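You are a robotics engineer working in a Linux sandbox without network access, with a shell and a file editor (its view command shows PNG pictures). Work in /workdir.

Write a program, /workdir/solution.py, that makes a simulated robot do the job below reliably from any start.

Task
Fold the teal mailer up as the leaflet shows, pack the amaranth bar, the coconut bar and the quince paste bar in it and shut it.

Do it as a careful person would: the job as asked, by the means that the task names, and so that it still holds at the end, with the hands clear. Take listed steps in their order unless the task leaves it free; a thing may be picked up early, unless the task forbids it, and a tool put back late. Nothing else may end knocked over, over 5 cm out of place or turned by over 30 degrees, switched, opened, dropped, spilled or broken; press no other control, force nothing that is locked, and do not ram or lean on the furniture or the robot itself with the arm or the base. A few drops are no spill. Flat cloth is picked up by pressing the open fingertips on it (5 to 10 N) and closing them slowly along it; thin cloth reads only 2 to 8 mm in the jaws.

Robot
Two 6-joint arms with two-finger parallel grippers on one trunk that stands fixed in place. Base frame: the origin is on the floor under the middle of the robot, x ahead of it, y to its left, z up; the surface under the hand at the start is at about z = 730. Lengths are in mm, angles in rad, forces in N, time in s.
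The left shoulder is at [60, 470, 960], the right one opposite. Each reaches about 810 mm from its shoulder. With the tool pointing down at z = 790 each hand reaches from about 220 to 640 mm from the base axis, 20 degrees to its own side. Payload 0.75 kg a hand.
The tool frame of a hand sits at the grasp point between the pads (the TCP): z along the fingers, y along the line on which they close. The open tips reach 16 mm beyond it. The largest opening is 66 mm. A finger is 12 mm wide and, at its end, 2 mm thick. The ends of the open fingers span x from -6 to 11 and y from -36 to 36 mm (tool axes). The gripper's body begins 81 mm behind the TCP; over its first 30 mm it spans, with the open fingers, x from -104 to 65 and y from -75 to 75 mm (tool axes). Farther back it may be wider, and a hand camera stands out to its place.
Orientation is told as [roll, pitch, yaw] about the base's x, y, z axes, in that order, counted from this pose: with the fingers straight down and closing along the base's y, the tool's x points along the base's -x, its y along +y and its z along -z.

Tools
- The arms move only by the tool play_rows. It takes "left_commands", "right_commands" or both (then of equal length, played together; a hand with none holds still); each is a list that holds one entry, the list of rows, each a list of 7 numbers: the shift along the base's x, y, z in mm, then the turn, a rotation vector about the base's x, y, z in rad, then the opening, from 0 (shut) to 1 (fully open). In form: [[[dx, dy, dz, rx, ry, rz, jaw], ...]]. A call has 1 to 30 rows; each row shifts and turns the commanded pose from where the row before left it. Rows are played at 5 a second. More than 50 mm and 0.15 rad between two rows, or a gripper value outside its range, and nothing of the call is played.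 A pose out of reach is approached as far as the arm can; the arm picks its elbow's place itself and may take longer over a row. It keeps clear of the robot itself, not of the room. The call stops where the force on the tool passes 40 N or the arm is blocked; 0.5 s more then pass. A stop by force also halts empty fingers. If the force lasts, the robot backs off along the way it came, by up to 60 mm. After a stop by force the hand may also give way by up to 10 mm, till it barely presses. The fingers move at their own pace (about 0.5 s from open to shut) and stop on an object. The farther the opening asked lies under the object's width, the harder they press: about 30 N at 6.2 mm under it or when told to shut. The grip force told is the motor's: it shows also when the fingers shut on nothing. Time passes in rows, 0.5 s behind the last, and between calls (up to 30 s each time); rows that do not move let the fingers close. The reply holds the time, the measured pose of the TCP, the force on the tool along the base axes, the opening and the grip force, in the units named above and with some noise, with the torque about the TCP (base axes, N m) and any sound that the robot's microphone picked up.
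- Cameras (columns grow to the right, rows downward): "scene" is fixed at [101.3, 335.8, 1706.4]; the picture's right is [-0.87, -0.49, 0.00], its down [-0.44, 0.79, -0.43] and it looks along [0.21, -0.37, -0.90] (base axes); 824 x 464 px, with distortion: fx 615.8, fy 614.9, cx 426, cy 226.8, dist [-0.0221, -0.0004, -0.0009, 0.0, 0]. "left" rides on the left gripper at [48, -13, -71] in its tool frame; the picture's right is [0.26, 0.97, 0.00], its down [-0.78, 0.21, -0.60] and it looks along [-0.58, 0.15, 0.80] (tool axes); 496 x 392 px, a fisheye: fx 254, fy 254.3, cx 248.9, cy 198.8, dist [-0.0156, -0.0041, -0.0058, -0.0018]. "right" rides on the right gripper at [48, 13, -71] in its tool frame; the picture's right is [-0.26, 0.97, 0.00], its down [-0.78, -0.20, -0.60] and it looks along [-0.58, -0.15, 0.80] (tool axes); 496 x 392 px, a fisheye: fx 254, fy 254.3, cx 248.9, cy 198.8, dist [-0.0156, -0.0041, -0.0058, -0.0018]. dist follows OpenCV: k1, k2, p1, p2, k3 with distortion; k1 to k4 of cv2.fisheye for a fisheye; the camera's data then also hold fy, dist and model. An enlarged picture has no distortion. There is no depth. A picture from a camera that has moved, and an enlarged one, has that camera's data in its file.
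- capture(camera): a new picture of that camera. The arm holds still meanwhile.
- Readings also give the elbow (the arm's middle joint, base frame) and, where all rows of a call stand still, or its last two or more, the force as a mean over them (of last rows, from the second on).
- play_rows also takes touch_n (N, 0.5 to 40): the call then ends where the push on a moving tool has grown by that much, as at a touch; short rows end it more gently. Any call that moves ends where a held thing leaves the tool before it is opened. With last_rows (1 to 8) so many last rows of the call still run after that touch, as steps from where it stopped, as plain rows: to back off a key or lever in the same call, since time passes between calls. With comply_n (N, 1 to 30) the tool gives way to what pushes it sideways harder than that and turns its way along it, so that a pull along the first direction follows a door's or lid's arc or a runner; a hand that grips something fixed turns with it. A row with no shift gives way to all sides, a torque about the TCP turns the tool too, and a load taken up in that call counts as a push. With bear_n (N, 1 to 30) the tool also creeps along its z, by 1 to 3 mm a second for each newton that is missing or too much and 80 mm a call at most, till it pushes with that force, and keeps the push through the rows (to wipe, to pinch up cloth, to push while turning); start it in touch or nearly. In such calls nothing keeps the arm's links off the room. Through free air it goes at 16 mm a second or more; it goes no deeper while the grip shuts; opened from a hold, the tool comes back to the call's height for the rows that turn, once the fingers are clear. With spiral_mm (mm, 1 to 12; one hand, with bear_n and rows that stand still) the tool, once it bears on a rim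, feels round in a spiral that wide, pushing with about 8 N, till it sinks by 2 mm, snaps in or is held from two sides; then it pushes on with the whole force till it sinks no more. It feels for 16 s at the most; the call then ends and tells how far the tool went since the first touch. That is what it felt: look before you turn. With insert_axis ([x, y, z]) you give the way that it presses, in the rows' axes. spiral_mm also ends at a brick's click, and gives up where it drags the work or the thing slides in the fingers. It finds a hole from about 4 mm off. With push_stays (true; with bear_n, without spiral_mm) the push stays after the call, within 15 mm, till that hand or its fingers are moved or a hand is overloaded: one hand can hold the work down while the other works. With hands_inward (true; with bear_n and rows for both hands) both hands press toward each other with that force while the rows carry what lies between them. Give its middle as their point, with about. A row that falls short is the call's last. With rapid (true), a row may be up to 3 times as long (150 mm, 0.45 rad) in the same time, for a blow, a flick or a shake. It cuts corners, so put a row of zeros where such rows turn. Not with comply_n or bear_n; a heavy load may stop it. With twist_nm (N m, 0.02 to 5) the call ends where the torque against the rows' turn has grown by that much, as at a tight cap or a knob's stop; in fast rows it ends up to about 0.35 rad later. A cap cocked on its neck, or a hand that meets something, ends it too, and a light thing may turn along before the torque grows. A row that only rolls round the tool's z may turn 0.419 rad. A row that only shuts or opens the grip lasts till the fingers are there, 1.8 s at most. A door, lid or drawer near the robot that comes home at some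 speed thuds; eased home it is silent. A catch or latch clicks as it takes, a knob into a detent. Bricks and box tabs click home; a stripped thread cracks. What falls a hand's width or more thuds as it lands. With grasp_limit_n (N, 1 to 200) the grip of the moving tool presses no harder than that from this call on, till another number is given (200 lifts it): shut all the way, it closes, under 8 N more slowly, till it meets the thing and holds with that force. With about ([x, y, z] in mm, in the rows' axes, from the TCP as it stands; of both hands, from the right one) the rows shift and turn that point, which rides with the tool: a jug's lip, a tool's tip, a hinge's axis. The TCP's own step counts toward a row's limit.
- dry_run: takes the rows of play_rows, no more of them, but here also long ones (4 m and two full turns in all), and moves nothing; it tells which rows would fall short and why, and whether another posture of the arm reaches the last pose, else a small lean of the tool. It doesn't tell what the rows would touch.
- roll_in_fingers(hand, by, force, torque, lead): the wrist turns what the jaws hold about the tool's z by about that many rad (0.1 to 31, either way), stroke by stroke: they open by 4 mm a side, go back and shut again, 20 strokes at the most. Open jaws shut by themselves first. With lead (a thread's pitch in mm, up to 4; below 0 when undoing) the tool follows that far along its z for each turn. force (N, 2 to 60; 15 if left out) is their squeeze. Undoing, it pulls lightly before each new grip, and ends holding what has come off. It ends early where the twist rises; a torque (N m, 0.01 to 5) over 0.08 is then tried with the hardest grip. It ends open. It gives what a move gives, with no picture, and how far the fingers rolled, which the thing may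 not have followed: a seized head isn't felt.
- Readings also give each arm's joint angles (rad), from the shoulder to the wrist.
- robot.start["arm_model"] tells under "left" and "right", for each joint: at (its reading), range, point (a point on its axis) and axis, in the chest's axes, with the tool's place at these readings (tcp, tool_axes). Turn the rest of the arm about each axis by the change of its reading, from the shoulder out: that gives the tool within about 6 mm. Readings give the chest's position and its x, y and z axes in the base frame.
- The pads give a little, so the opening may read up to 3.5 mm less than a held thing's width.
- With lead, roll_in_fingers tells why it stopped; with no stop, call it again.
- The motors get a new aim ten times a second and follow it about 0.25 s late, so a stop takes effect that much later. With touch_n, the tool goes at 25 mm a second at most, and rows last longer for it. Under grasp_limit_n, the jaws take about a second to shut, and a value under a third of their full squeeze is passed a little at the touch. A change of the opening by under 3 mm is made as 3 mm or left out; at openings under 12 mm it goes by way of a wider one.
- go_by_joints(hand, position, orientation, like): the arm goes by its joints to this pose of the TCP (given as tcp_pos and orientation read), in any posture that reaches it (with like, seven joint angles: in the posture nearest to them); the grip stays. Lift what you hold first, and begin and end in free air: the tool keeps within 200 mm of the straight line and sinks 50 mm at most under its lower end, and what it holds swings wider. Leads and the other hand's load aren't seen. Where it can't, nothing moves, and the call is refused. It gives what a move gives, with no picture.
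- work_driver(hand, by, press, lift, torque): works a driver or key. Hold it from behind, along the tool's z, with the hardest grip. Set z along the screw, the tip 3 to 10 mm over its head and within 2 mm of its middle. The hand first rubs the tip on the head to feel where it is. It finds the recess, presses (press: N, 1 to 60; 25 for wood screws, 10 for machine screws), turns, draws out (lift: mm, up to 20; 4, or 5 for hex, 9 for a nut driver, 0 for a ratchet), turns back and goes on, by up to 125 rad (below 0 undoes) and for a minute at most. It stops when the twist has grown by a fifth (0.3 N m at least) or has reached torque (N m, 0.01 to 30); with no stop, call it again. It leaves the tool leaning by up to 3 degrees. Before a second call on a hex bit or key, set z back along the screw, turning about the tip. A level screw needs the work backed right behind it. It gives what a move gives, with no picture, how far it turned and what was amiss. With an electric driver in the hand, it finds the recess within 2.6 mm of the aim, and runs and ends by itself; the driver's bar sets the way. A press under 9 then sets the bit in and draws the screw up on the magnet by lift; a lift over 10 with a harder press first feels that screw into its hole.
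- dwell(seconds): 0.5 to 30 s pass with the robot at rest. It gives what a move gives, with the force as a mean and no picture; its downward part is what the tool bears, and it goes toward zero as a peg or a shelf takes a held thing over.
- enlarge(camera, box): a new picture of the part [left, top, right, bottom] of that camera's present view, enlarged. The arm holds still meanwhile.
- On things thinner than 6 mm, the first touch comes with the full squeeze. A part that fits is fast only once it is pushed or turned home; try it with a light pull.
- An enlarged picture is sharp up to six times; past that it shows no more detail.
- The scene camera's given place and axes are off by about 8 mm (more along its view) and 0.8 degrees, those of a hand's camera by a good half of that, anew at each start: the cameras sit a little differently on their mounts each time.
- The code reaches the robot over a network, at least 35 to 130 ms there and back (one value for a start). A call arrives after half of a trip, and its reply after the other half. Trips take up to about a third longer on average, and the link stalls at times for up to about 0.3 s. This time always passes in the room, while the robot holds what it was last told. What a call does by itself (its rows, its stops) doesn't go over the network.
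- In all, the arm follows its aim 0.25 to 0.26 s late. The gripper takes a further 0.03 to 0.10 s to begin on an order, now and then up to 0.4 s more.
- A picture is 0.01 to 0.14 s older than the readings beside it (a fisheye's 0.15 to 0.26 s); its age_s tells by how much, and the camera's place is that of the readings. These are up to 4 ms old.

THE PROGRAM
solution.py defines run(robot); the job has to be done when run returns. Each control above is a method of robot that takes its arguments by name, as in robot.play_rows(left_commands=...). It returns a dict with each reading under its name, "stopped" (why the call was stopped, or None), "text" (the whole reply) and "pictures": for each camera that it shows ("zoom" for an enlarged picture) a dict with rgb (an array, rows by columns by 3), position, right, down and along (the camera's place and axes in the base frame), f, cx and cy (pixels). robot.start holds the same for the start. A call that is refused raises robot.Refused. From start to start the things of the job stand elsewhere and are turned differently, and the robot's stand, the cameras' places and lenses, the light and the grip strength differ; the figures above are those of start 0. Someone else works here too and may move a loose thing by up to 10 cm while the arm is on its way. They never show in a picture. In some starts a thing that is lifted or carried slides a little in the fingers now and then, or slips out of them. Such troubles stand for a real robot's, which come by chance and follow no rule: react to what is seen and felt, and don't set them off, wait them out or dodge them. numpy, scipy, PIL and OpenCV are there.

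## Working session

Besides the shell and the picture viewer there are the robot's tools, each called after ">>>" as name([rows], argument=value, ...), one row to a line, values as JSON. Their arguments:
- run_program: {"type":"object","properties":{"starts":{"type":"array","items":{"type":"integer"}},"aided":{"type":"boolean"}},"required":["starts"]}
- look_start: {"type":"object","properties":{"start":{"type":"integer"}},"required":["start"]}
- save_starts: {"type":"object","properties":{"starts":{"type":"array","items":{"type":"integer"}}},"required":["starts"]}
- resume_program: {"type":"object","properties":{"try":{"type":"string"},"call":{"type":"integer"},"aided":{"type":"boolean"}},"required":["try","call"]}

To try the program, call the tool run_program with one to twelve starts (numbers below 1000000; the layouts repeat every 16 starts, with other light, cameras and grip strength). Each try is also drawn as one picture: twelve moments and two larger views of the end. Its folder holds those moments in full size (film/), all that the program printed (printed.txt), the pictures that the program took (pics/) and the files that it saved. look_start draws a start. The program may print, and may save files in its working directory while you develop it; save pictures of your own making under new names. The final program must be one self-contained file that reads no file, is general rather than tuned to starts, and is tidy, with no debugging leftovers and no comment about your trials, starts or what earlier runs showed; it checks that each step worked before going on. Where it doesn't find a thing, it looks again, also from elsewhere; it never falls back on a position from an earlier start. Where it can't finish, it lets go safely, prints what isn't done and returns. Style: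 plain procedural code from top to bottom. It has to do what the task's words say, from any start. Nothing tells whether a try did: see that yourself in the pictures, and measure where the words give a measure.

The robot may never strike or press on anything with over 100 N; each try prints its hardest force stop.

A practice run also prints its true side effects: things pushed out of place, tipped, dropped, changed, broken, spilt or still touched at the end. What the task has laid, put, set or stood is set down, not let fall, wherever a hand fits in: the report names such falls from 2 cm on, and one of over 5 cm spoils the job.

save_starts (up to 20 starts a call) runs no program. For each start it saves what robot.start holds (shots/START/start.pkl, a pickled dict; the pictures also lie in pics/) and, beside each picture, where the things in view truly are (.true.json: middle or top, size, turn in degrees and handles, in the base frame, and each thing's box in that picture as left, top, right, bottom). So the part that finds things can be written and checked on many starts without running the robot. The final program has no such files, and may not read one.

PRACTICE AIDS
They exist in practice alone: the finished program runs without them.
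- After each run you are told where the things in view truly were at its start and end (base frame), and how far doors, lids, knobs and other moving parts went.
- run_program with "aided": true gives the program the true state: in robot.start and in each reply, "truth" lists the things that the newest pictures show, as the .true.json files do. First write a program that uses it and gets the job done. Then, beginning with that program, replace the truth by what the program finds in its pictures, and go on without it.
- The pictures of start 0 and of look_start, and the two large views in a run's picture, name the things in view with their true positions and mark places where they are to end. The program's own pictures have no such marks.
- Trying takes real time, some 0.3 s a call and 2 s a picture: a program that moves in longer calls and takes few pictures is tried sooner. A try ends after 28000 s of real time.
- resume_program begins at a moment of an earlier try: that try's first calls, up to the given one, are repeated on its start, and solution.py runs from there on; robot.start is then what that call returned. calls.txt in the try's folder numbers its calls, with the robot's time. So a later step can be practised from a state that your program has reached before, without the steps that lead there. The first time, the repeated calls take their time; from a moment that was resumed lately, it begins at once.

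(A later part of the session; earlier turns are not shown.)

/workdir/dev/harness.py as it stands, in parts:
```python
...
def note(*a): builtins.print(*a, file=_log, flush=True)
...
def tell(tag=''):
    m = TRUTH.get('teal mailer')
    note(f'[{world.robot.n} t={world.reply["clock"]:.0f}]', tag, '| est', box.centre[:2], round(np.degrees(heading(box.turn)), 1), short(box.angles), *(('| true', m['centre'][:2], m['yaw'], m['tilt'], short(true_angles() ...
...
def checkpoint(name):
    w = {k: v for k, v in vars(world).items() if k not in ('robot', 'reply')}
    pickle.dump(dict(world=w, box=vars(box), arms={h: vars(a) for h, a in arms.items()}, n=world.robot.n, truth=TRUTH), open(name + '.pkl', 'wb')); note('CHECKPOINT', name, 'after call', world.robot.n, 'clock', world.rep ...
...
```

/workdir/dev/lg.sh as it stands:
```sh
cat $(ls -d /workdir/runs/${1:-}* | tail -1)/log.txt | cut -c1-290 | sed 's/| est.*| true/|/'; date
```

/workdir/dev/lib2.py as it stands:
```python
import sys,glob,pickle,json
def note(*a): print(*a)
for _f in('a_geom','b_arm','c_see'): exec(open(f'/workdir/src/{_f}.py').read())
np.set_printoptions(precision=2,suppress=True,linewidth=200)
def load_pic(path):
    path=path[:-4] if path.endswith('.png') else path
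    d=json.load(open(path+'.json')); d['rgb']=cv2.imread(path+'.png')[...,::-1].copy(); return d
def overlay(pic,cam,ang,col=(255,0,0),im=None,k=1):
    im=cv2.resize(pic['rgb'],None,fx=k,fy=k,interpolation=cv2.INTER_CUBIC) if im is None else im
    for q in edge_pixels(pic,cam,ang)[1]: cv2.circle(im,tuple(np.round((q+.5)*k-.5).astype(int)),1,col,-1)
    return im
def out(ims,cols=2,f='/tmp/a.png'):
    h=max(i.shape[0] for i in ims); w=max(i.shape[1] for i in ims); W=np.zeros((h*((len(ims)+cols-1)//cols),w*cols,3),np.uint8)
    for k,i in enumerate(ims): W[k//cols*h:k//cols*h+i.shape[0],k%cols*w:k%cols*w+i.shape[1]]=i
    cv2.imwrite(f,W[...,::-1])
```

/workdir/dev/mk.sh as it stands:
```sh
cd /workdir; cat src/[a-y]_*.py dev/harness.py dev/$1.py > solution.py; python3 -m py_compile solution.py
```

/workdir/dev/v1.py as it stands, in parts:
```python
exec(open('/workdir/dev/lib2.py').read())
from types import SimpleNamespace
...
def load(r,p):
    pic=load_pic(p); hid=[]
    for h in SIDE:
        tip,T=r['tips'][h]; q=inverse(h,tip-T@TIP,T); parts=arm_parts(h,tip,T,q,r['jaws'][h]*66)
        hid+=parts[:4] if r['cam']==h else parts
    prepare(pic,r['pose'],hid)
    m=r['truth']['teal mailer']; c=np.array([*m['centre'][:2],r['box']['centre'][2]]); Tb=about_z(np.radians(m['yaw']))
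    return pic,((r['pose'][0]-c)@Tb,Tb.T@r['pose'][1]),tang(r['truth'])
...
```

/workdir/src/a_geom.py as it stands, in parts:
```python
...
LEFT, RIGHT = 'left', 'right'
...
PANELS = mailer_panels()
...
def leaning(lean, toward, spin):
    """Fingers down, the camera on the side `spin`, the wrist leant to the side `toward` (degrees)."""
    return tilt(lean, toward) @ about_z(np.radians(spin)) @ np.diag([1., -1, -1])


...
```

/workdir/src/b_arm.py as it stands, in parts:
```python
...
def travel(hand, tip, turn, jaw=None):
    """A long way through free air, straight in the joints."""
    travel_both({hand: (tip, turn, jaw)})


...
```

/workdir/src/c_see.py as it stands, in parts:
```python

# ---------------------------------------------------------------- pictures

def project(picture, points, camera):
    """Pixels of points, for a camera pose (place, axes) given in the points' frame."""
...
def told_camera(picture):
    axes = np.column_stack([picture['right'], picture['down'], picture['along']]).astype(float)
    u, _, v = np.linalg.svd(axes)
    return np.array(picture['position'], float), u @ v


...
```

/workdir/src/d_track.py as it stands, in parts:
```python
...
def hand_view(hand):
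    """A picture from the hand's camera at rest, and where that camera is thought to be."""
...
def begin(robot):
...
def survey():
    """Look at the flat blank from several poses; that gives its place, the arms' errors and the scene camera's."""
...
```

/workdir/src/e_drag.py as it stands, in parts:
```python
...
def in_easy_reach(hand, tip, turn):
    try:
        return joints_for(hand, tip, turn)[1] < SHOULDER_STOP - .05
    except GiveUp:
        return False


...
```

>>> resume_program(try="054_start15", call=378, aided=true)

```text
start 15: the program ran to its end; ended at 823 s after 55 calls; force stops 0; side effects: gift box right roll is still touched; picture: runs/055_start15/film.png
truly, at the start (base frame, mm): teal mailer middle [295.0, -44.0, 731.0], turned -120.0 degrees; amaranth bar middle [446.0, 205.0, 738.0], turned -85.0 degrees; teal mailer inside top [299.0, -46.0, 733.0], turned -120.0 degrees; coconut bar middle [249.0, 225.0, 738.0], turned -98.0 degrees; quince paste bar middle [563.0, 185.0, 738.0], turned 134.0 degrees; teal mailer front wall middle [225.0, -5.0, 731.0], turned to 0.0 degrees (shut 90.0, open 0.0); teal mailer back wall middle [366.0, -85.0, 731.0], turned to -0.0 degrees (shut 90.0, open 0.0); teal mailer left outer wall middle [351.0, 54.0, 731.0], turned to -0.0 degrees (shut 90.0, open 0.0); teal mailer left inner wall middle [383.0, 110.0, 731.0], turned to -0.0 degrees (shut 90.0, open 0.0); teal mailer left front ear middle [277.0, 84.0, 731.0], turned to -0.0 degrees (shut 90.0, open 0.0); teal mailer right outer wall middle [239.0, -143.0, 731.0], turned to -0.0 degrees (shut 90.0, open 0.0); teal mailer left back ear middle [415.0, 5.0, 731.0], turned to 0.0 degrees (shut 90.0, open 0.0);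 teal mailer right front ear middle [175.0, -94.0, 731.0], turned to -0.0 degrees (shut 90.0, open 0.0); teal mailer left wall top middle [368.0, 82.0, 731.0], turned to -0.0 degrees (shut 90.0, open 0.0); teal mailer right back ear middle [314.0, -173.0, 731.0], turned to 0.0 degrees (shut 90.0, open 0.0); teal mailer right wall top middle [223.0, -171.0, 731.0], turned to -0.0 degrees (shut 90.0, open 0.0)
truly, at the end (base frame, mm): teal mailer middle [377.0, 36.0, 732.0], turned -89.0 degrees; amaranth bar middle [446.0, 205.0, 738.0], turned -85.0 degrees; coconut bar middle [249.0, 225.0, 738.0], turned -98.0 degrees; quince paste bar middle [563.0, 185.0, 738.0], turned 134.0 degrees; teal mailer right wall top middle [379.0, -44.0, 791.0], turned to 81.7 degrees (shut 90.0, open 0.0); teal mailer right lid wing middle [376.0, -32.0, 800.0], turned to 101.9 degrees (shut 90.0, open 0.0); teal mailer right outer wall middle [379.0, -47.0, 761.0], turned to 89.6 degrees (shut 90.0, open 0.0); teal mailer right inner wall middle [379.0, -40.0, 763.0], turned to 97.5 degrees (shut 90.0, open 0.0); teal mailer right front ear middle [350.0, -45.0, 760.0], turned to 89.4 degrees (shut 90.0, open 0.0); teal mailer lid middle [386.0, 36.0, 818.0], turned to 55.9 degrees (shut 90.0, open 0.0); teal mailer tuck flap middle [336.0, 35.0, 821.0], turned to 103.7 degrees (shut 90.0, open 0.0); teal mailer back wall middle [428.0, 37.0, 761.0], turned to 90.8 degrees (shut 90.0, open 0.0); teal mailer front wall middle [326.0, 35.0, 761.0], turned to 89.5 degrees (shut 90.0, open 0.0); teal mailer left lid wing middle [373.0, 104.0, 800.0], turned to 100.2 degrees (shut 90.0, open 0.0); teal mailer left wall top middle [376.0, 116.0, 791.0], turned to 80.5 degrees (shut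 90.0, open 0.0); teal mailer left inner wall middle [376.0, 112.0, 763.0], turned to 98.7 degrees (shut 90.0, open 0.0)
truly, parts that move: teal mailer front wall turns from 90 (shut) to 0 (open) degrees: 0 at the start, 0 to 91.1 on the way, 89.5 at the end; teal mailer back wall turns from 90 (shut) to 0 (open) degrees: -0 at the start, -0 to 91.3 on the way, 90.8 at the end; teal mailer left outer wall turns from 90 (shut) to 0 (open) degrees: -0 at the start, -0 to 89.6 on the way, 89.6 at the end; teal mailer left inner wall turns from 90 (shut) to 0 (open) degrees: -0 at the start, -0 to 98.8 on the way, 98.7 at the end; teal mailer left front ear turns from 90 (shut) to 0 (open) degrees: -0 at the start, -0 to 89.5 on the way, 89.5 at the end; teal mailer right outer wall turns from 90 (shut) to 0 (open) degrees: -0 at the start, -0 to 89.6 on the way, 89.6 at the end; teal mailer left back ear turns from 90 (shut) to 0 (open) degrees: 0 at the start, 0 to 0 on the way, 0 at the end; teal mailer right front ear turns from 90 (shut) to 0 (open) degrees: -0 at the start, -0 to 89.5 on the way, 89.4 at the end
```

```bash
cd /workdir; sh dev/lg.sh
```

```text
look right 179 0.92 moved [-1.8 -0.   0.9] Louter=2 lid=-2 Lwing=5
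[388 t=756] top held  [378.0, 37.0] -89.0 0 tip [80.8 10.8 61. ] miss [-0.2  0.8  0. ] F [-2  4 16] w 0.0
[394 t=776] lid 55 back=91 lid=48 [378.0, 36.0] -89.0 0 tip [-25.3  -7.6 112. ] miss [-0.3  2.2  2.9] F [4 6 0] w 0.0
[397 t=779] off lid=23 [378.0, 36.0] -89.0 0 tip [-52.8  32.5 167.3] miss [-0.2 -0.  -2.4] F [ 3  4 -1] w 0.0
look left 135 0.97 moved [0.7 0.3 3. ] back=2 lid=-10 Router=-2 Lwing=2
CHECKPOINT c16 after call 399 clock 781.5
[401 t=784] astride  [378.0, 36.0] -89.0 0 tip [-11.9   3.7 129. ] miss [0. 0. 0.] F [1 2 4] w 48.5
[403 t=788] lid (50, 116) lid=47 tuck=116 [377.0, 36.0] -89.0 0 tip [-10.8 -15.4 101.5] miss [-0.8  1.7  2.3] F [5 4 1] w 34.8
[404 t=788]   [377.0, 36.0] -89.0 0 tip [82.  10.3 60.9] miss [ 0.3  0.3 -0.1] F [ 0  0 15] w 0.0
[406 t=790] lid (58, 117) lid=55 [377.0, 36.0] -89.0 0 tip [-10.2 -20.9  92. ] miss [-0.2  0.9  2.6] F [5 4 1] w 34.8
[407 t=790]   [377.0, 36.0] -89.0 0 tip [82.  10.3 60.9] miss [ 0.3  0.3 -0.1] F [-2  0 16] w 0.0
[409 t=792] lid (66, 117) lid=63 [377.0, 36.0] -89.0 0 tip [-10.1 -25.   81.5] miss [-0.1  0.3  2.4] F [5 3 1] w 34.8
[410 t=792]   [377.0, 36.0] -89.0 0 tip [82.  10.3 60.9] miss [ 0.3  0.3 -0.1] F [-1  0 16] w 0.0
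[412 t=795] lid (78, 100, 18) lid=76 tuck=104 [377.0, 36.0] -89.0 0 tip [-10.7 -36.9  59.3] miss [-0.7  2.5  1. ] F [1 3 4] w 59.6
[413 t=795]   [377.0, 36.0] -89.0 0 tip [81.9 10.4 61. ] miss [0.2 0.4 0. ] F [ 0 -1 16] w 0.0
[415 t=797] lid (90, 90, 14) lid=87 [377.0, 36.0] -89.0 0 tip [-10.7 -36.5  43.3] miss [-0.7  1.7  2.1] F [1 2 3] w 59.6
[416 t=797]   [377.0, 36.0] -89.0 0 tip [81.9 10.4 61. ] miss [0.2 0.4 0. ] F [-1  0 15] w 0.0
[418 t=799] press 6 lid=92 [377.0, 36.0] -89.0 0 tip [-12.4 -38.9  37.8] miss [-2.4 -0.7 -3.4] F [2 1 6] w 59.9
[420 t=800] press 12  [377.0, 36.0] -89.0 0 tip [-12.8 -39.4  37.3] miss [-2.8 -1.2 -3.9] F [ 3  2 16] w 61.0
[422 t=801] press 20  [377.0, 36.0] -89.0 0 tip [-12.9 -39.7  36.9] miss [-2.9 -1.6 -4.3] F [ 4  2 25] w 61.8
[426 t=808] off 8 lid=76 [377.0, 36.0] -89.0 0 tip [ -6.  -36.1  54.7] miss [1.2 1.2 2. ] F [-1  0 -2] w 59.2
[428 t=809] off 28 lid=62 tuck=105 [377.0, 36.0] -89.0 0 tip [ -4.7 -34.9  76. ] miss [1.3 1.1 1.3] F [ 0  0 -4] w 59.2
[430 t=811] off  [377.0, 36.0] -89.0 0 tip [-13.1 -91.1 143.8] miss [-2.  -0.6 -2.8] F [ 5  2 -2] w 59.2
[431 t=811]   [377.0, 36.0] -89.0 0 tip [81.9 10.3 61. ] miss [0.2 0.3 0. ] F [ 1  0 16] w 0.0
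[433 t=822] later lid=56 tuck=104 [377.0, 36.0] -89.0 0 tip [-13.4 -92.  146.1] miss [-2.3 -1.6 -0.5] F [ 2  2 -1] w 59.2
CHECKPOINT c17 after call 433 clock 822.4
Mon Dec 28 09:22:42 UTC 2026
```

```bash
cd /workdir; ls shots | tr '\n' ' '; ls shots/3 shots/3/pics; cat > dev/w1.py <<'E'
exec(open('/workdir/dev/lib2.py').read())
S=1.0
xs,ys=np.arange(820,60,-2.),np.arange(440,-520,-2.)
G=np.stack(np.meshgrid(xs,ys,indexing='ij'),-1)
def px(p): return (int((440-p[1])/2),int((820-p[0])/2))
ims=[]
for n in eval(sys.argv[1]):
    st=pickle.load(open(f'/workdir/shots/{n}/start.pkl','rb')); pic=st['pictures']['scene']; cam=told_camera(pic)
    P=project(pic,np.column_stack([G.reshape(-1,2),np.full(G[...,0].size,730)]),cam).reshape(G.shape).astype(np.float32)
    im=cv2.remap(pic['rgb'],P[...,0],P[...,1],cv2.INTER_LINEAR)
    for x in range(100,801,100): cv2.putText(im,str(x),px((x,438)),0,.35,(255,0,0)); cv2.circle(im,px((x,200)),1,(255,0,0),-1)
    for y in range(-400,401,100): cv2.putText(im,str(y),px((70,y+20)),0,.35,(255,0,0)); cv2.circle(im,px((300,y)),1,(255,0,0),-1)
    for c,col in(((287,-60),(255,255,0)),((380,-60),(255,0,255))):
        for p in PANELS.values(): cv2.polylines(im,[np.array([px((c[0]+y,c[1]-x)) for x,y in p.outline])],True,col,1)
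    cv2.putText(im,str(n),(440,20),0,.7,(255,0,0),2); ims.append(im)
out(ims,4)
E
python3 dev/w1.py "range(16)"
```

```text
0 1 10 11 12 13 14 15 2 3 4 5 6 7 8 9 shots/3:
pics
start.pkl

shots/3/pics:
000_left.json
000_left.png
000_left.true.json
000_right.json
000_right.png
000_right.true.json
000_scene.json
000_scene.png
000_scene.true.json
```

View /tmp/a.png

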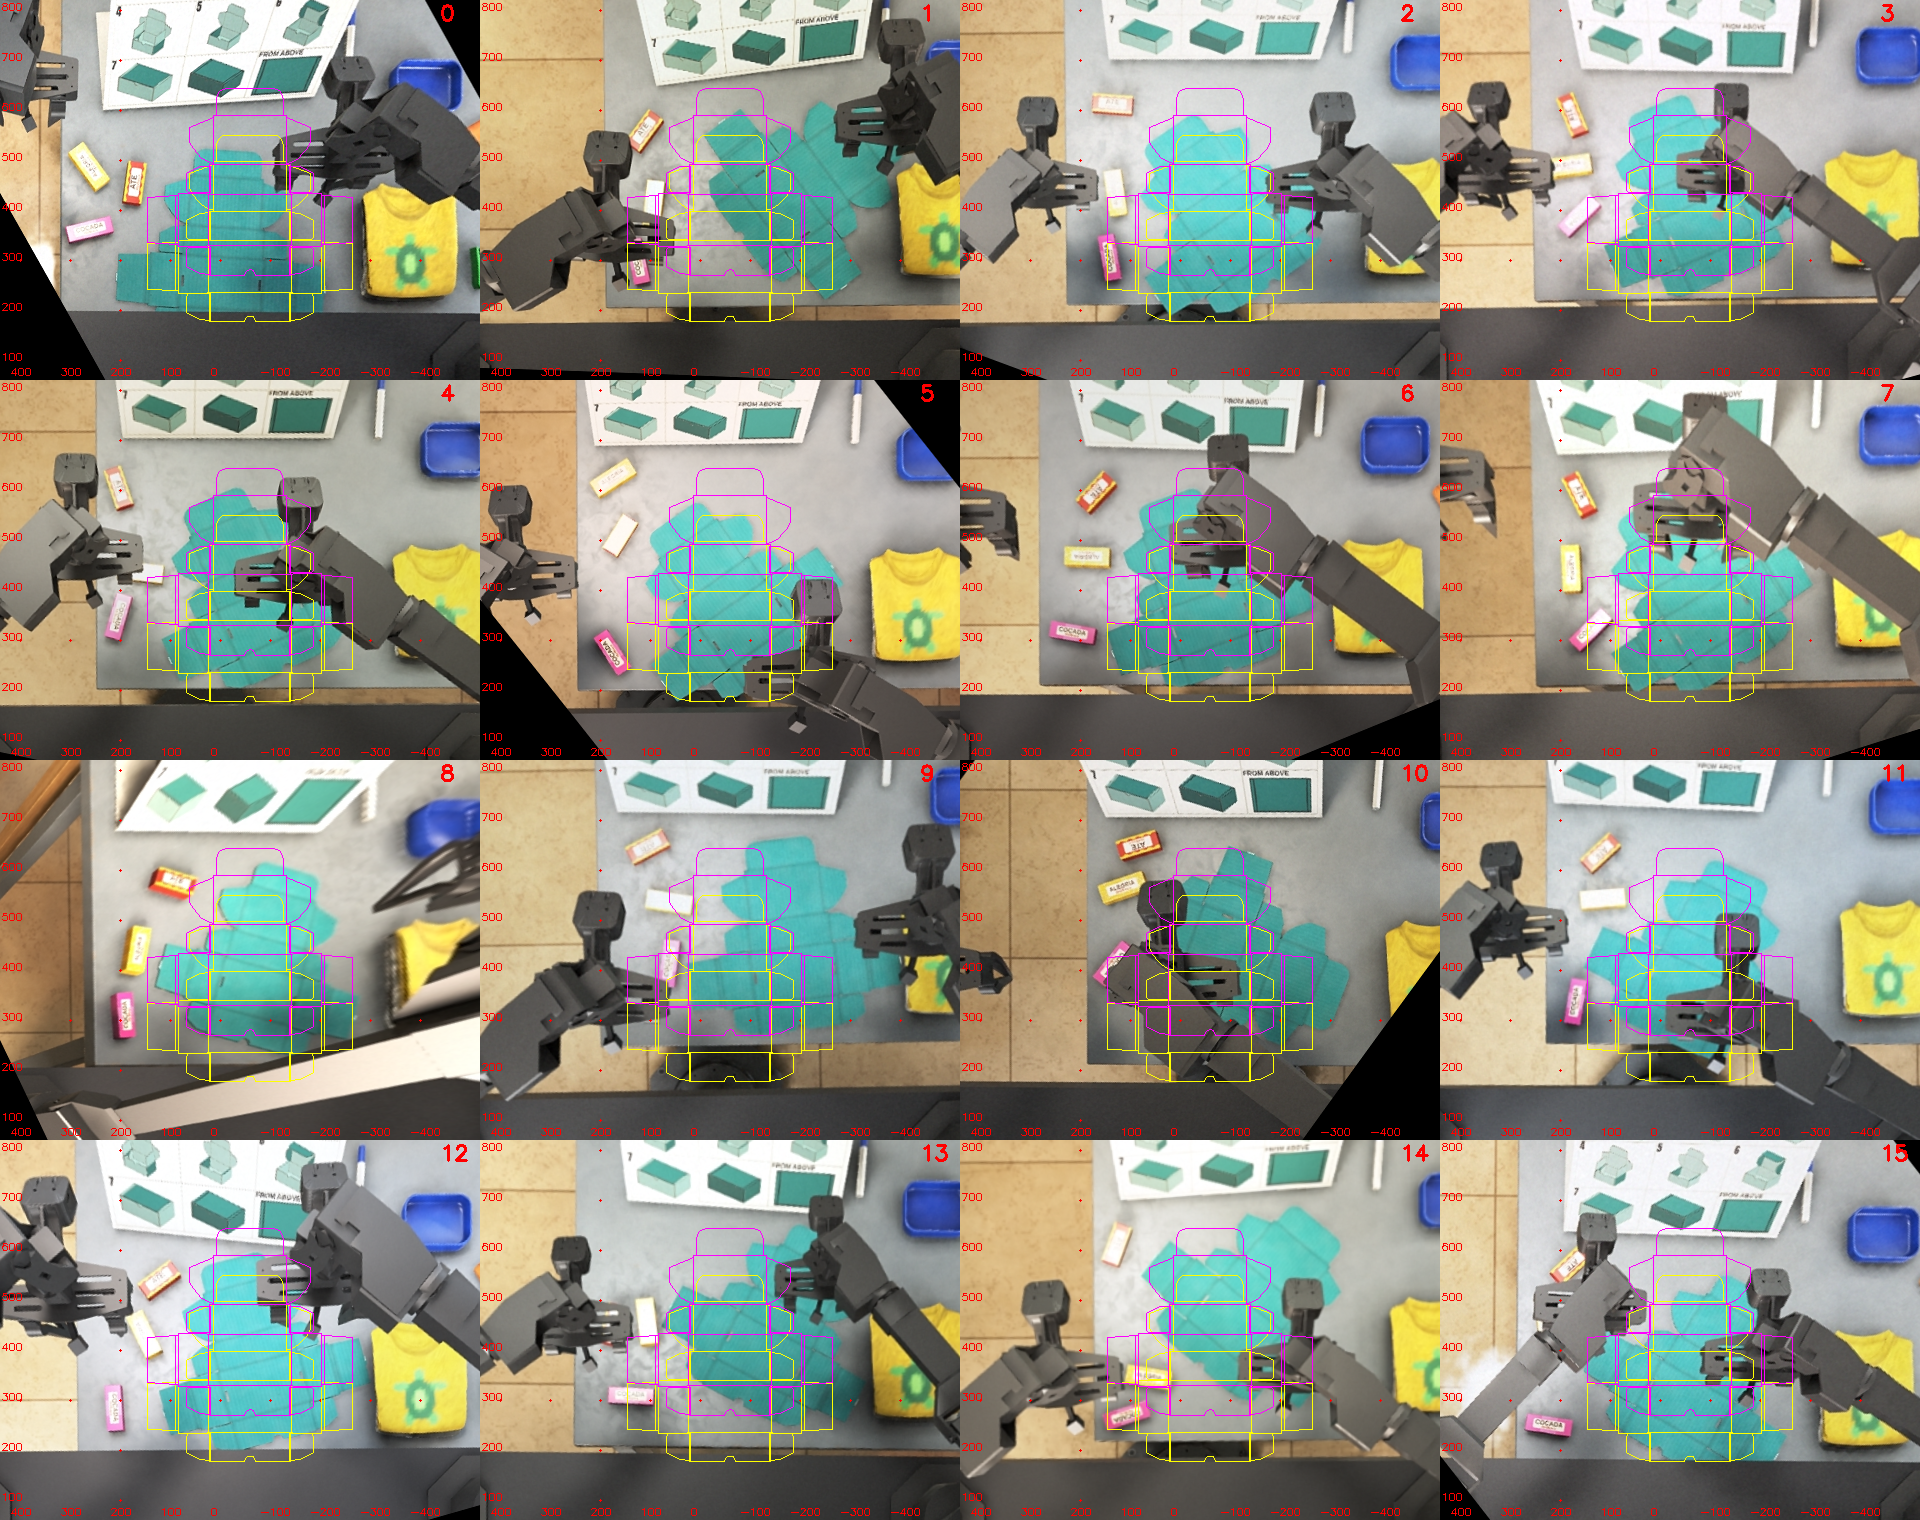

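```bash
cd /workdir; python3 - <<'E'
import json
for n in range(16):
    T=json.load(open(f'shots/{n}/pics/000_scene.true.json')); T=T if isinstance(T,list) else T.get('things',T)
    print(n,[(t['name'][:3],t['centre'][:2],t['yaw']) for t in T if t['name'].endswith(' bar')])
print([t for t in T if t['name'].endswith(' bar')])
E
cat > dev/f18.py <<'E'
def body(robot):
    begin(robot); survey(); tell('survey')
    for y in (130, 220):
        travel(LEFT, np.array([440., y, 985]), leaning(0, 0, 90), 1); hand_view(LEFT)
    travel(LEFT, np.array([400., 140, 985]), leaning(15, 140, 140), 1); hand_view(LEFT)
    for name in ('coconut bar', 'amaranth bar', 'quince paste bar'):
        t = TRUTH[name]; c = np.array(t['centre']); best = None
        for lean in (0, 12, 24, 36, 48):
            for toward in (t['yaw'], t['yaw'] + 180):
                turn = leaning(lean, toward, toward)
                if best is None and np.cos(np.radians(toward - 145)) >= 0 and in_easy_reach(LEFT, c, turn) and in_easy_reach(LEFT, c - 90 * turn[:, 2], turn): best = lean, turn
        note(name, c, t['yaw'], best and best[0])
        if best: travel(LEFT, c - 90 * best[1][:, 2], best[1]); hand_view(LEFT)
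    checkpoint('c0')
E
sh dev/mk.sh f18
```

```text
0 [('ama', [468.0, 235.0], 36.0), ('coc', [345.0, 233.0], -76.0), ('qui', [437.0, 145.0], -8.0)]
1 [('ama', [414.0, 87.0], -7.0), ('coc', [298.0, 120.0], 11.0), ('qui', [559.0, 105.0], -37.0)]
2 [('ama', [429.0, 137.0], 8.0), ('coc', [301.0, 150.0], 9.0), ('qui', [605.0, 141.0], -95.0)]
3 [('ama', [469.0, 162.0], -83.0), ('coc', [371.0, 143.0], 134.0), ('qui', [570.0, 154.0], 21.0)]
4 [('ama', [437.0, 149.0], -96.0), ('coc', [350.0, 193.0], 164.0), ('qui', [604.0, 192.0], -162.0)]
5 [('ama', [634.0, 163.0], -57.0), ('coc', [284.0, 167.0], 32.0), ('qui', [518.0, 150.0], -32.0)]
6 [('ama', [461.0, 186.0], 88.0), ('coc', [308.0, 216.0], -100.0), ('qui', [589.0, 168.0], 136.0)]
7 [('ama', [432.0, 159.0], -179.0), ('coc', [312.0, 124.0], -46.0), ('qui', [577.0, 141.0], -154.0)]
8 [('ama', [435.0, 161.0], -10.0), ('coc', [302.0, 189.0], 3.0), ('qui', [572.0, 83.0], -107.0)]
9 [('ama', [535.0, 47.0], 80.0), ('coc', [418.0, 49.0], -9.0), ('qui', [642.0, 87.0], 117.0)]
10 [('ama', [550.0, 112.0], -71.0), ('coc', [402.0, 129.0], 141.0), ('qui', [631.0, 82.0], 107.0)]
11 [('ama', [546.0, 122.0], -85.0), ('coc', [341.0, 176.0], -9.0), ('qui', [637.0, 127.0], 133.0)]
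12 [('ama', [416.0, 150.0], 25.0), ('coc', [271.0, 211.0], -177.0), ('qui', [523.0, 119.0], -54.0)]
13 [('ama', [449.0, 93.0], 7.0), ('coc', [302.0, 123.0], -92.0), ('qui', [443.0, 161.0], -13.0)]
14 [('ama', [334.0, 78.0], -100.0), ('coc', [259.0, 122.0], 108.0), ('qui', [597.0, 139.0], 160.0)]
15 [('ama', [446.0, 205.0], -85.0), ('coc', [249.0, 225.0], -98.0), ('qui', [563.0, 185.0], 134.0)]
[{'name': 'amaranth bar', 'centre': [446.0, 205.0, 738.0], 'size': [90.0, 36.0, 16.0], 'yaw': -85.0, 'tilt': 0, 'foot_top_z': [730.0, 746.0], 'box': [315, 301, 326, 309]}, {'name': 'coconut bar', 'centre': [249.0, 225.0, 738.0], 'size': [90.0, 32.0, 16.0], 'yaw': -98.0, 'tilt': 0, 'foot_top_z': [730.0, 746.0], 'box': [378, 335, 421, 378]}, {'name': 'quince paste bar', 'centre': [563.0, 185.0, 738.0], 'size': [80.0, 36.0, 16.0], 'yaw': 134.0, 'tilt': 0, 'foot_top_z': [730.0, 746.0], 'box': [288, 233, 307, 269]}]
```

>>> run_program(starts=[0,1,2,3,5,8,9,10,11,13,14,7], aided=true)

```text
start 0: the program ran to its end; ended at 48 s after 30 calls; force stops 0; side effects: none; picture: runs/056_start0/film.png
truly, at the start (base frame, mm): teal mailer middle [243.0, -29.0, 731.0], turned -93.0 degrees; amaranth bar middle [468.0, 235.0, 738.0], turned 36.0 degrees; teal mailer inside top [247.0, -29.0, 733.0], turned -93.0 degrees; coconut bar middle [345.0, 233.0, 738.0], turned -76.0 degrees; quince paste bar middle [437.0, 145.0, 738.0], turned -8.0 degrees; teal mailer back wall middle [324.0, -34.0, 731.0], turned to -0.0 degrees (shut 90.0, open 0.0); teal mailer lid middle [404.0, -38.0, 731.0], turned to -0.0 degrees (shut 90.0, open 0.0); teal mailer right lid wing middle [399.0, -131.0, 731.0], turned to 0.0 degrees (shut 90.0, open 0.0); teal mailer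 right back ear middle [317.0, -136.0, 731.0], turned to 0.0 degrees (shut 90.0, open 0.0); teal mailer tuck flap middle [479.0, -42.0, 731.0], turned to -0.0 degrees (shut 90.0, open 0.0); teal mailer left lid wing middle [409.0, 55.0, 731.0], turned to 0.0 degrees (shut 90.0, open 0.0); teal mailer left back ear middle [328.0, 69.0, 731.0], turned to 0.0 degrees (shut 90.0, open 0.0); teal mailer right outer wall middle [237.0, -142.0, 731.0], turned to -0.0 degrees (shut 90.0, open 0.0); teal mailer right wall top middle [235.0, -175.0, 731.0], turned to -0.0 degrees (shut 90.0, open 0.0); teal mailer left outer wall middle [249.0, 84.0, 731.0], turned to -0.0 degrees (shut 90.0, open 0.0); teal mailer right inner wall middle [234.0, -207.0, 731.0], turned to -0.0 degrees (shut 90.0, open 0.0)
truly, at the end (base frame, mm): teal mailer middle [243.0, -29.0, 731.0], turned -93.0 degrees; amaranth bar middle [468.0, 235.0, 738.0], turned 36.0 degrees; teal mailer inside top [247.0, -29.0, 733.0], turned -93.0 degrees; coconut bar middle [345.0, 233.0, 738.0], turned -76.0 degrees; quince paste bar middle [437.0, 145.0, 738.0], turned -8.0 degrees; teal mailer left lid wing middle [409.0, 55.0, 731.0], turned to 0.0 degrees (shut 90.0, open 0.0); teal mailer left back ear middle [328.0, 69.0, 731.0], turned to 0.0 degrees (shut 90.0, open 0.0); teal mailer left inner wall middle [253.0, 148.0, 731.0], turned to -0.0 degrees (shut 90.0, open 0.0); teal mailer lid middle [404.0, -38.0, 731.0], turned to -0.0 degrees (shut 90.0, open 0.0); folded t-shirt middle [333.0, -385.0, 761.0], turned -89.0 degrees; teal mailer left wall top middle [251.0, 116.0, 731.0], turned to -0.0 degrees (shut 90.0, open 0.0); teal mailer tuck flap middle [479.0, -42.0, 731.0], turned to -0.0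 degrees (shut 90.0, open 0.0); teal mailer left outer wall middle [249.0, 84.0, 731.0], turned to -0.0 degrees (shut 90.0, open 0.0); folded t-shirt middle [325.0, -393.0, 740.0], turned -91.0 degrees; teal mailer back wall middle [324.0, -34.0, 731.0], turned to -0.0 degrees (shut 90.0, open 0.0); mailer leaflet middle [693.0, 5.0, 863.0], turned -86.0 degrees
truly, parts that move: teal mailer back wall turns from 90 (shut) to 0 (open) degrees: -0 at the start, -0 to -0 on the way, -0 at the end; teal mailer lid turns from 90 (shut) to 0 (open) degrees: -0 at the start, -0 to -0 on the way, -0 at the end; teal mailer right lid wing turns from 90 (shut) to 0 (open) degrees: 0 at the start, 0 to 0 on the way, 0 at the end; teal mailer right back ear turns from 90 (shut) to 0 (open) degrees: 0 at the start, 0 to 0 on the way, 0 at the end; teal mailer tuck flap turns from 90 (shut) to 0 (open) degrees: -0 at the start, -0 to -0 on the way, -0 at the end; teal mailer left lid wing turns from 90 (shut) to 0 (open) degrees: 0 at the start, 0 to 0 on the way, 0 at the end; teal mailer left back ear turns from 90 (shut) to 0 (open) degrees: 0 at the start, 0 to 0 on the way, 0 at the end; teal mailer right outer wall turns from 90 (shut) to 0 (open) degrees: -0 at the start, -0 to -0 on the way, -0 at the end

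start 1: the program ran to its end; ended at 44 s after 30 calls; force stops 0; side effects: none; picture: runs/056_start1/film.png
truly, at the start (base frame, mm): teal mailer middle [412.0, -172.0, 731.0], turned -144.0 degrees; amaranth bar middle [414.0, 87.0, 738.0], turned -7.0 degrees; teal mailer inside top [414.0, -175.0, 733.0], turned -144.0 degrees; coconut bar middle [298.0, 120.0, 738.0], turned 11.0 degrees; quince paste bar middle [559.0, 105.0, 738.0], turned -37.0 degrees; teal mailer back wall middle [459.0, -238.0, 731.0], turned to -0.0 degrees (shut 90.0, open 0.0); teal mailer right back ear middle [375.0, -296.0, 731.0], turned to 0.0 degrees (shut 90.0, open 0.0); teal mailer right lid wing middle [430.0, -357.0, 731.0], turned to 0.0 degrees (shut 90.0, open 0.0); teal mailer lid middle [506.0, -302.0, 731.0], turned to -0.0 degrees (shut 90.0, open 0.0); teal mailer right outer wall middle [320.0, -238.0, 731.0], turned to -0.0 degrees (shut 90.0, open 0.0); teal mailer right wall top middle [294.0, -257.0, 731.0], turned to -0.0 degrees (shut 90.0, open 0.0); teal mailer tuck flap middle [550.0, -363.0, 731.0], turned to -0.0 degrees (shut 90.0, open 0.0); teal mailer left back ear middle [542.0, -176.0, 731.0], turned to 0.0 degrees (shut 90.0, open 0.0); teal mailer left lid wing middle [582.0, -247.0, 731.0], turned to 0.0 degrees (shut 90.0, open 0.0); teal mailer right inner wall middle [268.0, -276.0, 731.0], turned to -0.0 degrees (shut 90.0, open 0.0); folded t-shirt middle [383.0, -485.0, 761.0], turned -89.0 degrees
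truly, at the end (base frame, mm): teal mailer middle [412.0, -172.0, 731.0], turned -144.0 degrees; amaranth bar middle [414.0, 87.0, 738.0], turned -7.0 degrees; teal mailer inside top [414.0, -175.0, 733.0], turned -144.0 degrees; coconut bar middle [298.0, 120.0, 738.0], turned 11.0 degrees; quince paste bar middle [559.0, 105.0, 738.0], turned -37.0 degrees; teal mailer left inner wall middle [556.0, -68.0, 731.0], turned to -0.0 degrees (shut 90.0, open 0.0); teal mailer left front ear middle [448.0, -47.0, 731.0], turned to -0.0 degrees (shut 90.0, open 0.0); teal mailer left wall top middle [530.0, -86.0, 731.0], turned to -0.0 degrees (shut 90.0, open 0.0); teal mailer right back ear middle [375.0, -296.0, 731.0], turned to 0.0 degrees (shut 90.0, open 0.0); teal mailer left outer wall middle [504.0, -106.0, 731.0], turned to -0.0 degrees (shut 90.0, open 0.0); teal mailer right wall top middle [294.0, -257.0, 731.0], turned to -0.0 degrees (shut 90.0, open 0.0); teal mailer right lid wing middle [430.0, -357.0, 731.0], turned to 0.0 degrees (shut 90.0, open 0.0); teal mailer right outer wall middle [320.0, -238.0, 731.0], turned to -0.0 degrees (shut 90.0, open 0.0); teal mailer right inner wall middle [268.0, -276.0, 731.0], turned to -0.0 degrees (shut 90.0, open 0.0); folded t-shirt middle [383.0, -485.0, 761.0], turned -89.0 degrees; teal mailer back wall middle [459.0, -238.0, 731.0], turned to -0.0 degrees (shut 90.0, open 0.0)
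truly, parts that move: teal mailer back wall turns from 90 (shut) to 0 (open) degrees: -0 at the start, -0 to -0 on the way, -0 at the end; teal mailer right back ear turns from 90 (shut) to 0 (open) degrees: 0 at the start, 0 to 0 on the way, 0 at the end; teal mailer right lid wing turns from 90 (shut) to 0 (open) degrees: 0 at the start, 0 to 0 on the way, 0 at the end; teal mailer lid turns from 90 (shut) to 0 (open) degrees: -0 at the start, -0 to -0 on the way, -0 at the end; teal mailer right outer wall turns from 90 (shut) to 0 (open) degrees: -0 at the start, -0 to -0 on the way, -0 at the end; teal mailer right wall top turns from 90 (shut) to 0 (open) degrees: -0 at the start, -0 to -0 on the way, -0 at the end; teal mailer tuck flap turns from 90 (shut) to 0 (open) degrees: -0 at the start, -0 to -0 on the way, -0 at the end; teal mailer left back ear turns from 90 (shut) to 0 (open) degrees: 0 at the start, 0 to 0 on the way, 0 at the end

start 2: the program ran to its end; ended at 43 s after 28 calls; force stops 0; side effects: none; picture: runs/056_start2/film.png
truly, at the start (base frame, mm): teal mailer middle [337.0, -115.0, 731.0], turned -56.0 degrees; amaranth bar middle [429.0, 137.0, 738.0], turned 8.0 degrees; teal mailer inside top [340.0, -113.0, 733.0], turned -56.0 degrees; coconut bar middle [301.0, 150.0, 738.0], turned 9.0 degrees; quince paste bar middle [605.0, 141.0, 738.0], turned -95.0 degrees; teal mailer right outer wall middle [400.0, -209.0, 731.0], turned to -0.0 degrees (shut 90.0, open 0.0); teal mailer left lid wing middle [418.0, 52.0, 731.0], turned to 0.0 degrees (shut 90.0, open 0.0); teal mailer right wall top middle [418.0, -236.0, 731.0], turned to -0.0 degrees (shut 90.0, open 0.0); teal mailer right back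 ear middle [460.0, -156.0, 731.0], turned to 0.0 degrees (shut 90.0, open 0.0); teal mailer right front ear middle [328.0, -244.0, 731.0], turned to -0.0 degrees (shut 90.0, open 0.0); teal mailer right inner wall middle [436.0, -263.0, 731.0], turned to -0.0 degrees (shut 90.0, open 0.0); teal mailer back wall middle [404.0, -70.0, 731.0], turned to -0.0 degrees (shut 90.0, open 0.0); teal mailer front wall middle [270.0, -160.0, 731.0], turned to 0.0 degrees (shut 90.0, open 0.0); teal mailer left back ear middle [346.0, 14.0, 731.0], turned to 0.0 degrees (shut 90.0, open 0.0); teal mailer right lid wing middle [522.0, -103.0, 731.0], turned to 0.0 degrees (shut 90.0, open 0.0); teal mailer lid middle [470.0, -26.0, 731.0], turned to -0.0 degrees (shut 90.0, open 0.0)
truly, at the end (base frame, mm): teal mailer middle [337.0, -115.0, 731.0], turned -56.0 degrees; amaranth bar middle [429.0, 137.0, 738.0], turned 8.0 degrees; teal mailer inside top [340.0, -113.0, 733.0], turned -56.0 degrees; coconut bar middle [301.0, 150.0, 738.0], turned 9.0 degrees; quince paste bar middle [605.0, 141.0, 738.0], turned -95.0 degrees; teal mailer left lid wing middle [418.0, 52.0, 731.0], turned to 0.0 degrees (shut 90.0, open 0.0); teal mailer left back ear middle [346.0, 14.0, 731.0], turned to 0.0 degrees (shut 90.0, open 0.0); teal mailer tuck flap middle [533.0, 17.0, 731.0], turned to -0.0 degrees (shut 90.0, open 0.0); teal mailer lid middle [470.0, -26.0, 731.0], turned to -0.0 degrees (shut 90.0, open 0.0); teal mailer back wall middle [404.0, -70.0, 731.0], turned to -0.0 degrees (shut 90.0, open 0.0); folded t-shirt middle [383.0, -435.0, 761.0], turned -89.0 degrees; teal mailer left wall top middle [255.0, 6.0, 731.0], turned to -0.0 degrees (shut 90.0, open 0.0);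 teal mailer left inner wall middle [237.0, 33.0, 731.0], turned to -0.0 degrees (shut 90.0, open 0.0); teal mailer left outer wall middle [274.0, -21.0, 731.0], turned to -0.0 degrees (shut 90.0, open 0.0); teal mailer right front ear middle [328.0, -244.0, 731.0], turned to -0.0 degrees (shut 90.0, open 0.0); teal mailer right inner wall middle [436.0, -263.0, 731.0], turned to -0.0 degrees (shut 90.0, open 0.0)
truly, parts that move: teal mailer right outer wall turns from 90 (shut) to 0 (open) degrees: -0 at the start, -0 to -0 on the way, -0 at the end; teal mailer left lid wing turns from 90 (shut) to 0 (open) degrees: 0 at the start, 0 to 0 on the way, 0 at the end; teal mailer right wall top turns from 90 (shut) to 0 (open) degrees: -0 at the start, -0 to -0 on the way, -0 at the end; teal mailer right back ear turns from 90 (shut) to 0 (open) degrees: 0 at the start, 0 to 0 on the way, 0 at the end; teal mailer right front ear turns from 90 (shut) to 0 (open) degrees: -0 at the start, -0 to -0 on the way, -0 at the end; teal mailer right inner wall turns from 90 (shut) to 0 (open) degrees: -0 at the start, -0 to -0 on the way, -0 at the end; teal mailer back wall turns from 90 (shut) to 0 (open) degrees: -0 at the start, -0 to -0 on the way, -0 at the end; teal mailer front wall turns from 90 (shut) to 0 (open) degrees: 0 at the start, 0 to 0 on the way, 0 at the end

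start 3: the program ran to its end; ended at 46 s after 30 calls; force stops 0; side effects: none; picture: runs/056_start3/film.png
truly, at the start (base frame, mm): teal mailer middle [349.0, -111.0, 731.0], turned -68.0 degrees; amaranth bar middle [469.0, 162.0, 738.0], turned -83.0 degrees; teal mailer inside top [352.0, -110.0, 733.0], turned -68.0 degrees; coconut bar middle [371.0, 143.0, 738.0], turned 134.0 degrees; quince paste bar middle [570.0, 154.0, 738.0], turned 21.0 degrees; teal mailer front wall middle [274.0, -142.0, 731.0], turned to 0.0 degrees (shut 90.0, open 0.0); teal mailer right front ear middle [314.0, -236.0, 731.0], turned to -0.0 degrees (shut 90.0, open 0.0); teal mailer right outer wall middle [391.0, -216.0, 731.0], turned to -0.0 degrees (shut 90.0, open 0.0); teal mailer back wall middle [424.0, -80.0, 731.0], turned to -0.0 degrees (shut 90.0, open 0.0); teal mailer right wall top middle [404.0, -246.0, 731.0], turned to -0.0 degrees (shut 90.0, open 0.0); teal mailer left front ear middle [236.0, -46.0, 731.0], turned to -0.0 degrees (shut 90.0, open 0.0); teal mailer left outer wall middle [306.0, -6.0, 731.0], turned to -0.0 degrees (shut 90.0, open 0.0); teal mailer right back ear middle [461.0, -176.0, 731.0], turned to 0.0 degrees (shut 90.0, open 0.0); teal mailer right inner wall middle [416.0, -276.0, 731.0], turned to -0.0 degrees (shut 90.0, open 0.0); teal mailer left inner wall middle [281.0, 54.0, 731.0], turned to -0.0 degrees (shut 90.0, open 0.0); teal mailer left wall top middle [293.0, 24.0, 731.0], turned to -0.0 degrees (shut 90.0, open 0.0)
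truly, at the end (base frame, mm): teal mailer middle [349.0, -111.0, 731.0], turned -68.0 degrees; amaranth bar middle [469.0, 162.0, 738.0], turned -83.0 degrees; teal mailer inside top [352.0, -110.0, 733.0], turned -68.0 degrees; coconut bar middle [371.0, 143.0, 738.0], turned 134.0 degrees; quince paste bar middle [570.0, 154.0, 738.0], turned 21.0 degrees; teal mailer left lid wing middle [462.0, 36.0, 731.0], turned to 0.0 degrees (shut 90.0, open 0.0); teal mailer tuck flap middle [567.0, -22.0, 731.0], turned to -0.0 degrees (shut 90.0, open 0.0); teal mailer lid middle [497.0, -50.0, 731.0], turned to -0.0 degrees (shut 90.0, open 0.0); teal mailer left back ear middle [383.0, 14.0, 731.0], turned to 0.0 degrees (shut 90.0, open 0.0); folded t-shirt middle [383.0, -435.0, 761.0], turned -89.0 degrees; teal mailer right inner wall middle [416.0, -276.0, 731.0], turned to -0.0 degrees (shut 90.0, open 0.0); teal mailer right wall top middle [404.0, -246.0, 731.0], turned to -0.0 degrees (shut 90.0, open 0.0); teal mailer right front ear middle [314.0, -236.0, 731.0], turned to -0.0 degrees (shut 90.0, open 0.0); folded t-shirt middle [375.0, -443.0, 740.0], turned -91.0 degrees; teal mailer right outer wall middle [391.0, -216.0, 731.0], turned to -0.0 degrees (shut 90.0, open 0.0); teal mailer back wall middle [424.0, -80.0, 731.0], turned to -0.0 degrees (shut 90.0, open 0.0)
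truly, parts that move: teal mailer front wall turns from 90 (shut) to 0 (open) degrees: 0 at the start, 0 to 0 on the way, 0 at the end; teal mailer right front ear turns from 90 (shut) to 0 (open) degrees: -0 at the start, -0 to -0 on the way, -0 at the end; teal mailer right outer wall turns from 90 (shut) to 0 (open) degrees: -0 at the start, -0 to -0 on the way, -0 at the end; teal mailer back wall turns from 90 (shut) to 0 (open) degrees: -0 at the start, -0 to -0 on the way, -0 at the end; teal mailer right wall top turns from 90 (shut) to 0 (open) degrees: -0 at the start, -0 to -0 on the way, -0 at the end; teal mailer left front ear turns from 90 (shut) to 0 (open) degrees: -0 at the start, -0 to -0 on the way, -0 at the end; teal mailer left outer wall turns from 90 (shut) to 0 (open) degrees: -0 at the start, -0 to -0 on the way, -0 at the end; teal mailer right back ear turns from 90 (shut) to 0 (open) degrees: 0 at the start, 0 to 0 on the way, 0 at the end

start 5: the program ran to its end; ended at 47 s after 30 calls; force stops 0; side effects: none; picture: runs/056_start5/film.png
truly, at the start (base frame, mm): teal mailer middle [339.0, -106.0, 731.0], turned -55.0 degrees; amaranth bar middle [634.0, 163.0, 738.0], turned -57.0 degrees; teal mailer inside top [342.0, -104.0, 733.0], turned -55.0 degrees; coconut bar middle [284.0, 167.0, 738.0], turned 32.0 degrees; quince paste bar middle [518.0, 150.0, 738.0], turned -32.0 degrees; teal mailer left lid wing middle [417.0, 62.0, 731.0], turned to 0.0 degrees (shut 90.0, open 0.0); teal mailer front wall middle [272.0, -152.0, 731.0], turned to 0.0 degrees (shut 90.0, open 0.0); teal mailer left front ear middle [215.0, -67.0, 731.0], turned to -0.0 degrees (shut 90.0, open 0.0); teal mailer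 left outer wall middle [274.0, -13.0, 731.0], turned to -0.0 degrees (shut 90.0, open 0.0); teal mailer left back ear middle [346.0, 24.0, 731.0], turned to 0.0 degrees (shut 90.0, open 0.0); teal mailer left wall top middle [255.0, 14.0, 731.0], turned to -0.0 degrees (shut 90.0, open 0.0); teal mailer left inner wall middle [237.0, 40.0, 731.0], turned to -0.0 degrees (shut 90.0, open 0.0); teal mailer back wall middle [405.0, -60.0, 731.0], turned to -0.0 degrees (shut 90.0, open 0.0); teal mailer right front ear middle [332.0, -235.0, 731.0], turned to -0.0 degrees (shut 90.0, open 0.0); teal mailer tuck flap middle [533.0, 29.0, 731.0], turned to -0.0 degrees (shut 90.0, open 0.0); teal mailer right outer wall middle [403.0, -199.0, 731.0], turned to -0.0 degrees (shut 90.0, open 0.0)
truly, at the end (base frame, mm): teal mailer middle [339.0, -106.0, 731.0], turned -55.0 degrees; amaranth bar middle [634.0, 163.0, 738.0], turned -57.0 degrees; teal mailer inside top [342.0, -104.0, 733.0], turned -55.0 degrees; coconut bar middle [284.0, 167.0, 738.0], turned 32.0 degrees; quince paste bar middle [518.0, 150.0, 738.0], turned -32.0 degrees; teal mailer tuck flap middle [533.0, 29.0, 731.0], turned to -0.0 degrees (shut 90.0, open 0.0); teal mailer left lid wing middle [417.0, 62.0, 731.0], turned to 0.0 degrees (shut 90.0, open 0.0); teal mailer lid middle [470.0, -14.0, 731.0], turned to -0.0 degrees (shut 90.0, open 0.0); teal mailer left back ear middle [346.0, 24.0, 731.0], turned to 0.0 degrees (shut 90.0, open 0.0); folded t-shirt middle [383.0, -435.0, 761.0], turned -89.0 degrees; teal mailer back wall middle [405.0, -60.0, 731.0], turned to -0.0 degrees (shut 90.0, open 0.0); teal mailer right lid wing middle [524.0, -91.0, 731.0], turned to 0.0 degrees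 (shut 90.0, open 0.0); teal mailer right front ear middle [332.0, -235.0, 731.0], turned to -0.0 degrees (shut 90.0, open 0.0); folded t-shirt middle [375.0, -443.0, 740.0], turned -91.0 degrees; teal mailer right inner wall middle [440.0, -252.0, 731.0], turned to -0.0 degrees (shut 90.0, open 0.0); teal mailer right wall top middle [422.0, -226.0, 731.0], turned to -0.0 degrees (shut 90.0, open 0.0)
truly, parts that move: teal mailer left lid wing turns from 90 (shut) to 0 (open) degrees: 0 at the start, 0 to 0 on the way, 0 at the end; teal mailer front wall turns from 90 (shut) to 0 (open) degrees: 0 at the start, 0 to 0 on the way, 0 at the end; teal mailer left front ear turns from 90 (shut) to 0 (open) degrees: -0 at the start, -0 to -0 on the way, -0 at the end; teal mailer left outer wall turns from 90 (shut) to 0 (open) degrees: -0 at the start, -0 to -0 on the way, -0 at the end; teal mailer left back ear turns from 90 (shut) to 0 (open) degrees: 0 at the start, 0 to 0 on the way, 0 at the end; teal mailer left wall top turns from 90 (shut) to 0 (open) degrees: -0 at the start, -0 to -0 on the way, -0 at the end; teal mailer left inner wall turns from 90 (shut) to 0 (open) degrees: -0 at the start, -0 to -0 on the way, -0 at the end; teal mailer back wall turns from 90 (shut) to 0 (open) degrees: -0 at the start, -0 to -0 on the way, -0 at the end

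start 8: the program ran to its end; ended at 43 s after 28 calls; force stops 0; side effects: none; picture: runs/056_start8/film.png
truly, at the start (base frame, mm): teal mailer middle [353.0, -95.0, 731.0], turned -106.0 degrees; amaranth bar middle [435.0, 161.0, 738.0], turned -10.0 degrees; teal mailer inside top [357.0, -96.0, 733.0], turned -106.0 degrees; coconut bar middle [302.0, 189.0, 738.0], turned 3.0 degrees; quince paste bar middle [572.0, 83.0, 738.0], turned -107.0 degrees; teal mailer back wall middle [432.0, -117.0, 731.0], turned to -0.0 degrees (shut 90.0, open 0.0); teal mailer right back ear middle [402.0, -215.0, 731.0], turned to 0.0 degrees (shut 90.0, open 0.0); teal mailer left back ear middle [458.0, -18.0, 731.0], turned to 0.0 degrees (shut 90.0, open 0.0); teal mailer lid middle [508.0, -138.0, 731.0], turned to -0.0 degrees (shut 90.0, open 0.0); teal mailer right outer wall middle [323.0, -204.0, 731.0], turned to -0.0 degrees (shut 90.0, open 0.0); teal mailer left outer wall middle [384.0, 14.0, 731.0], turned to -0.0 degrees (shut 90.0, open 0.0); teal mailer front wall middle [276.0, -74.0, 731.0], turned to 0.0 degrees (shut 90.0, open 0.0); teal mailer right lid wing middle [483.0, -229.0, 731.0], turned to 0.0 degrees (shut 90.0, open 0.0); teal mailer left lid wing middle [533.0, -48.0, 731.0], turned to 0.0 degrees (shut 90.0, open 0.0); teal mailer right wall top middle [314.0, -236.0, 731.0], turned to -0.0 degrees (shut 90.0, open 0.0); teal mailer left wall top middle [393.0, 45.0, 731.0], turned to -0.0 degrees (shut 90.0, open 0.0)
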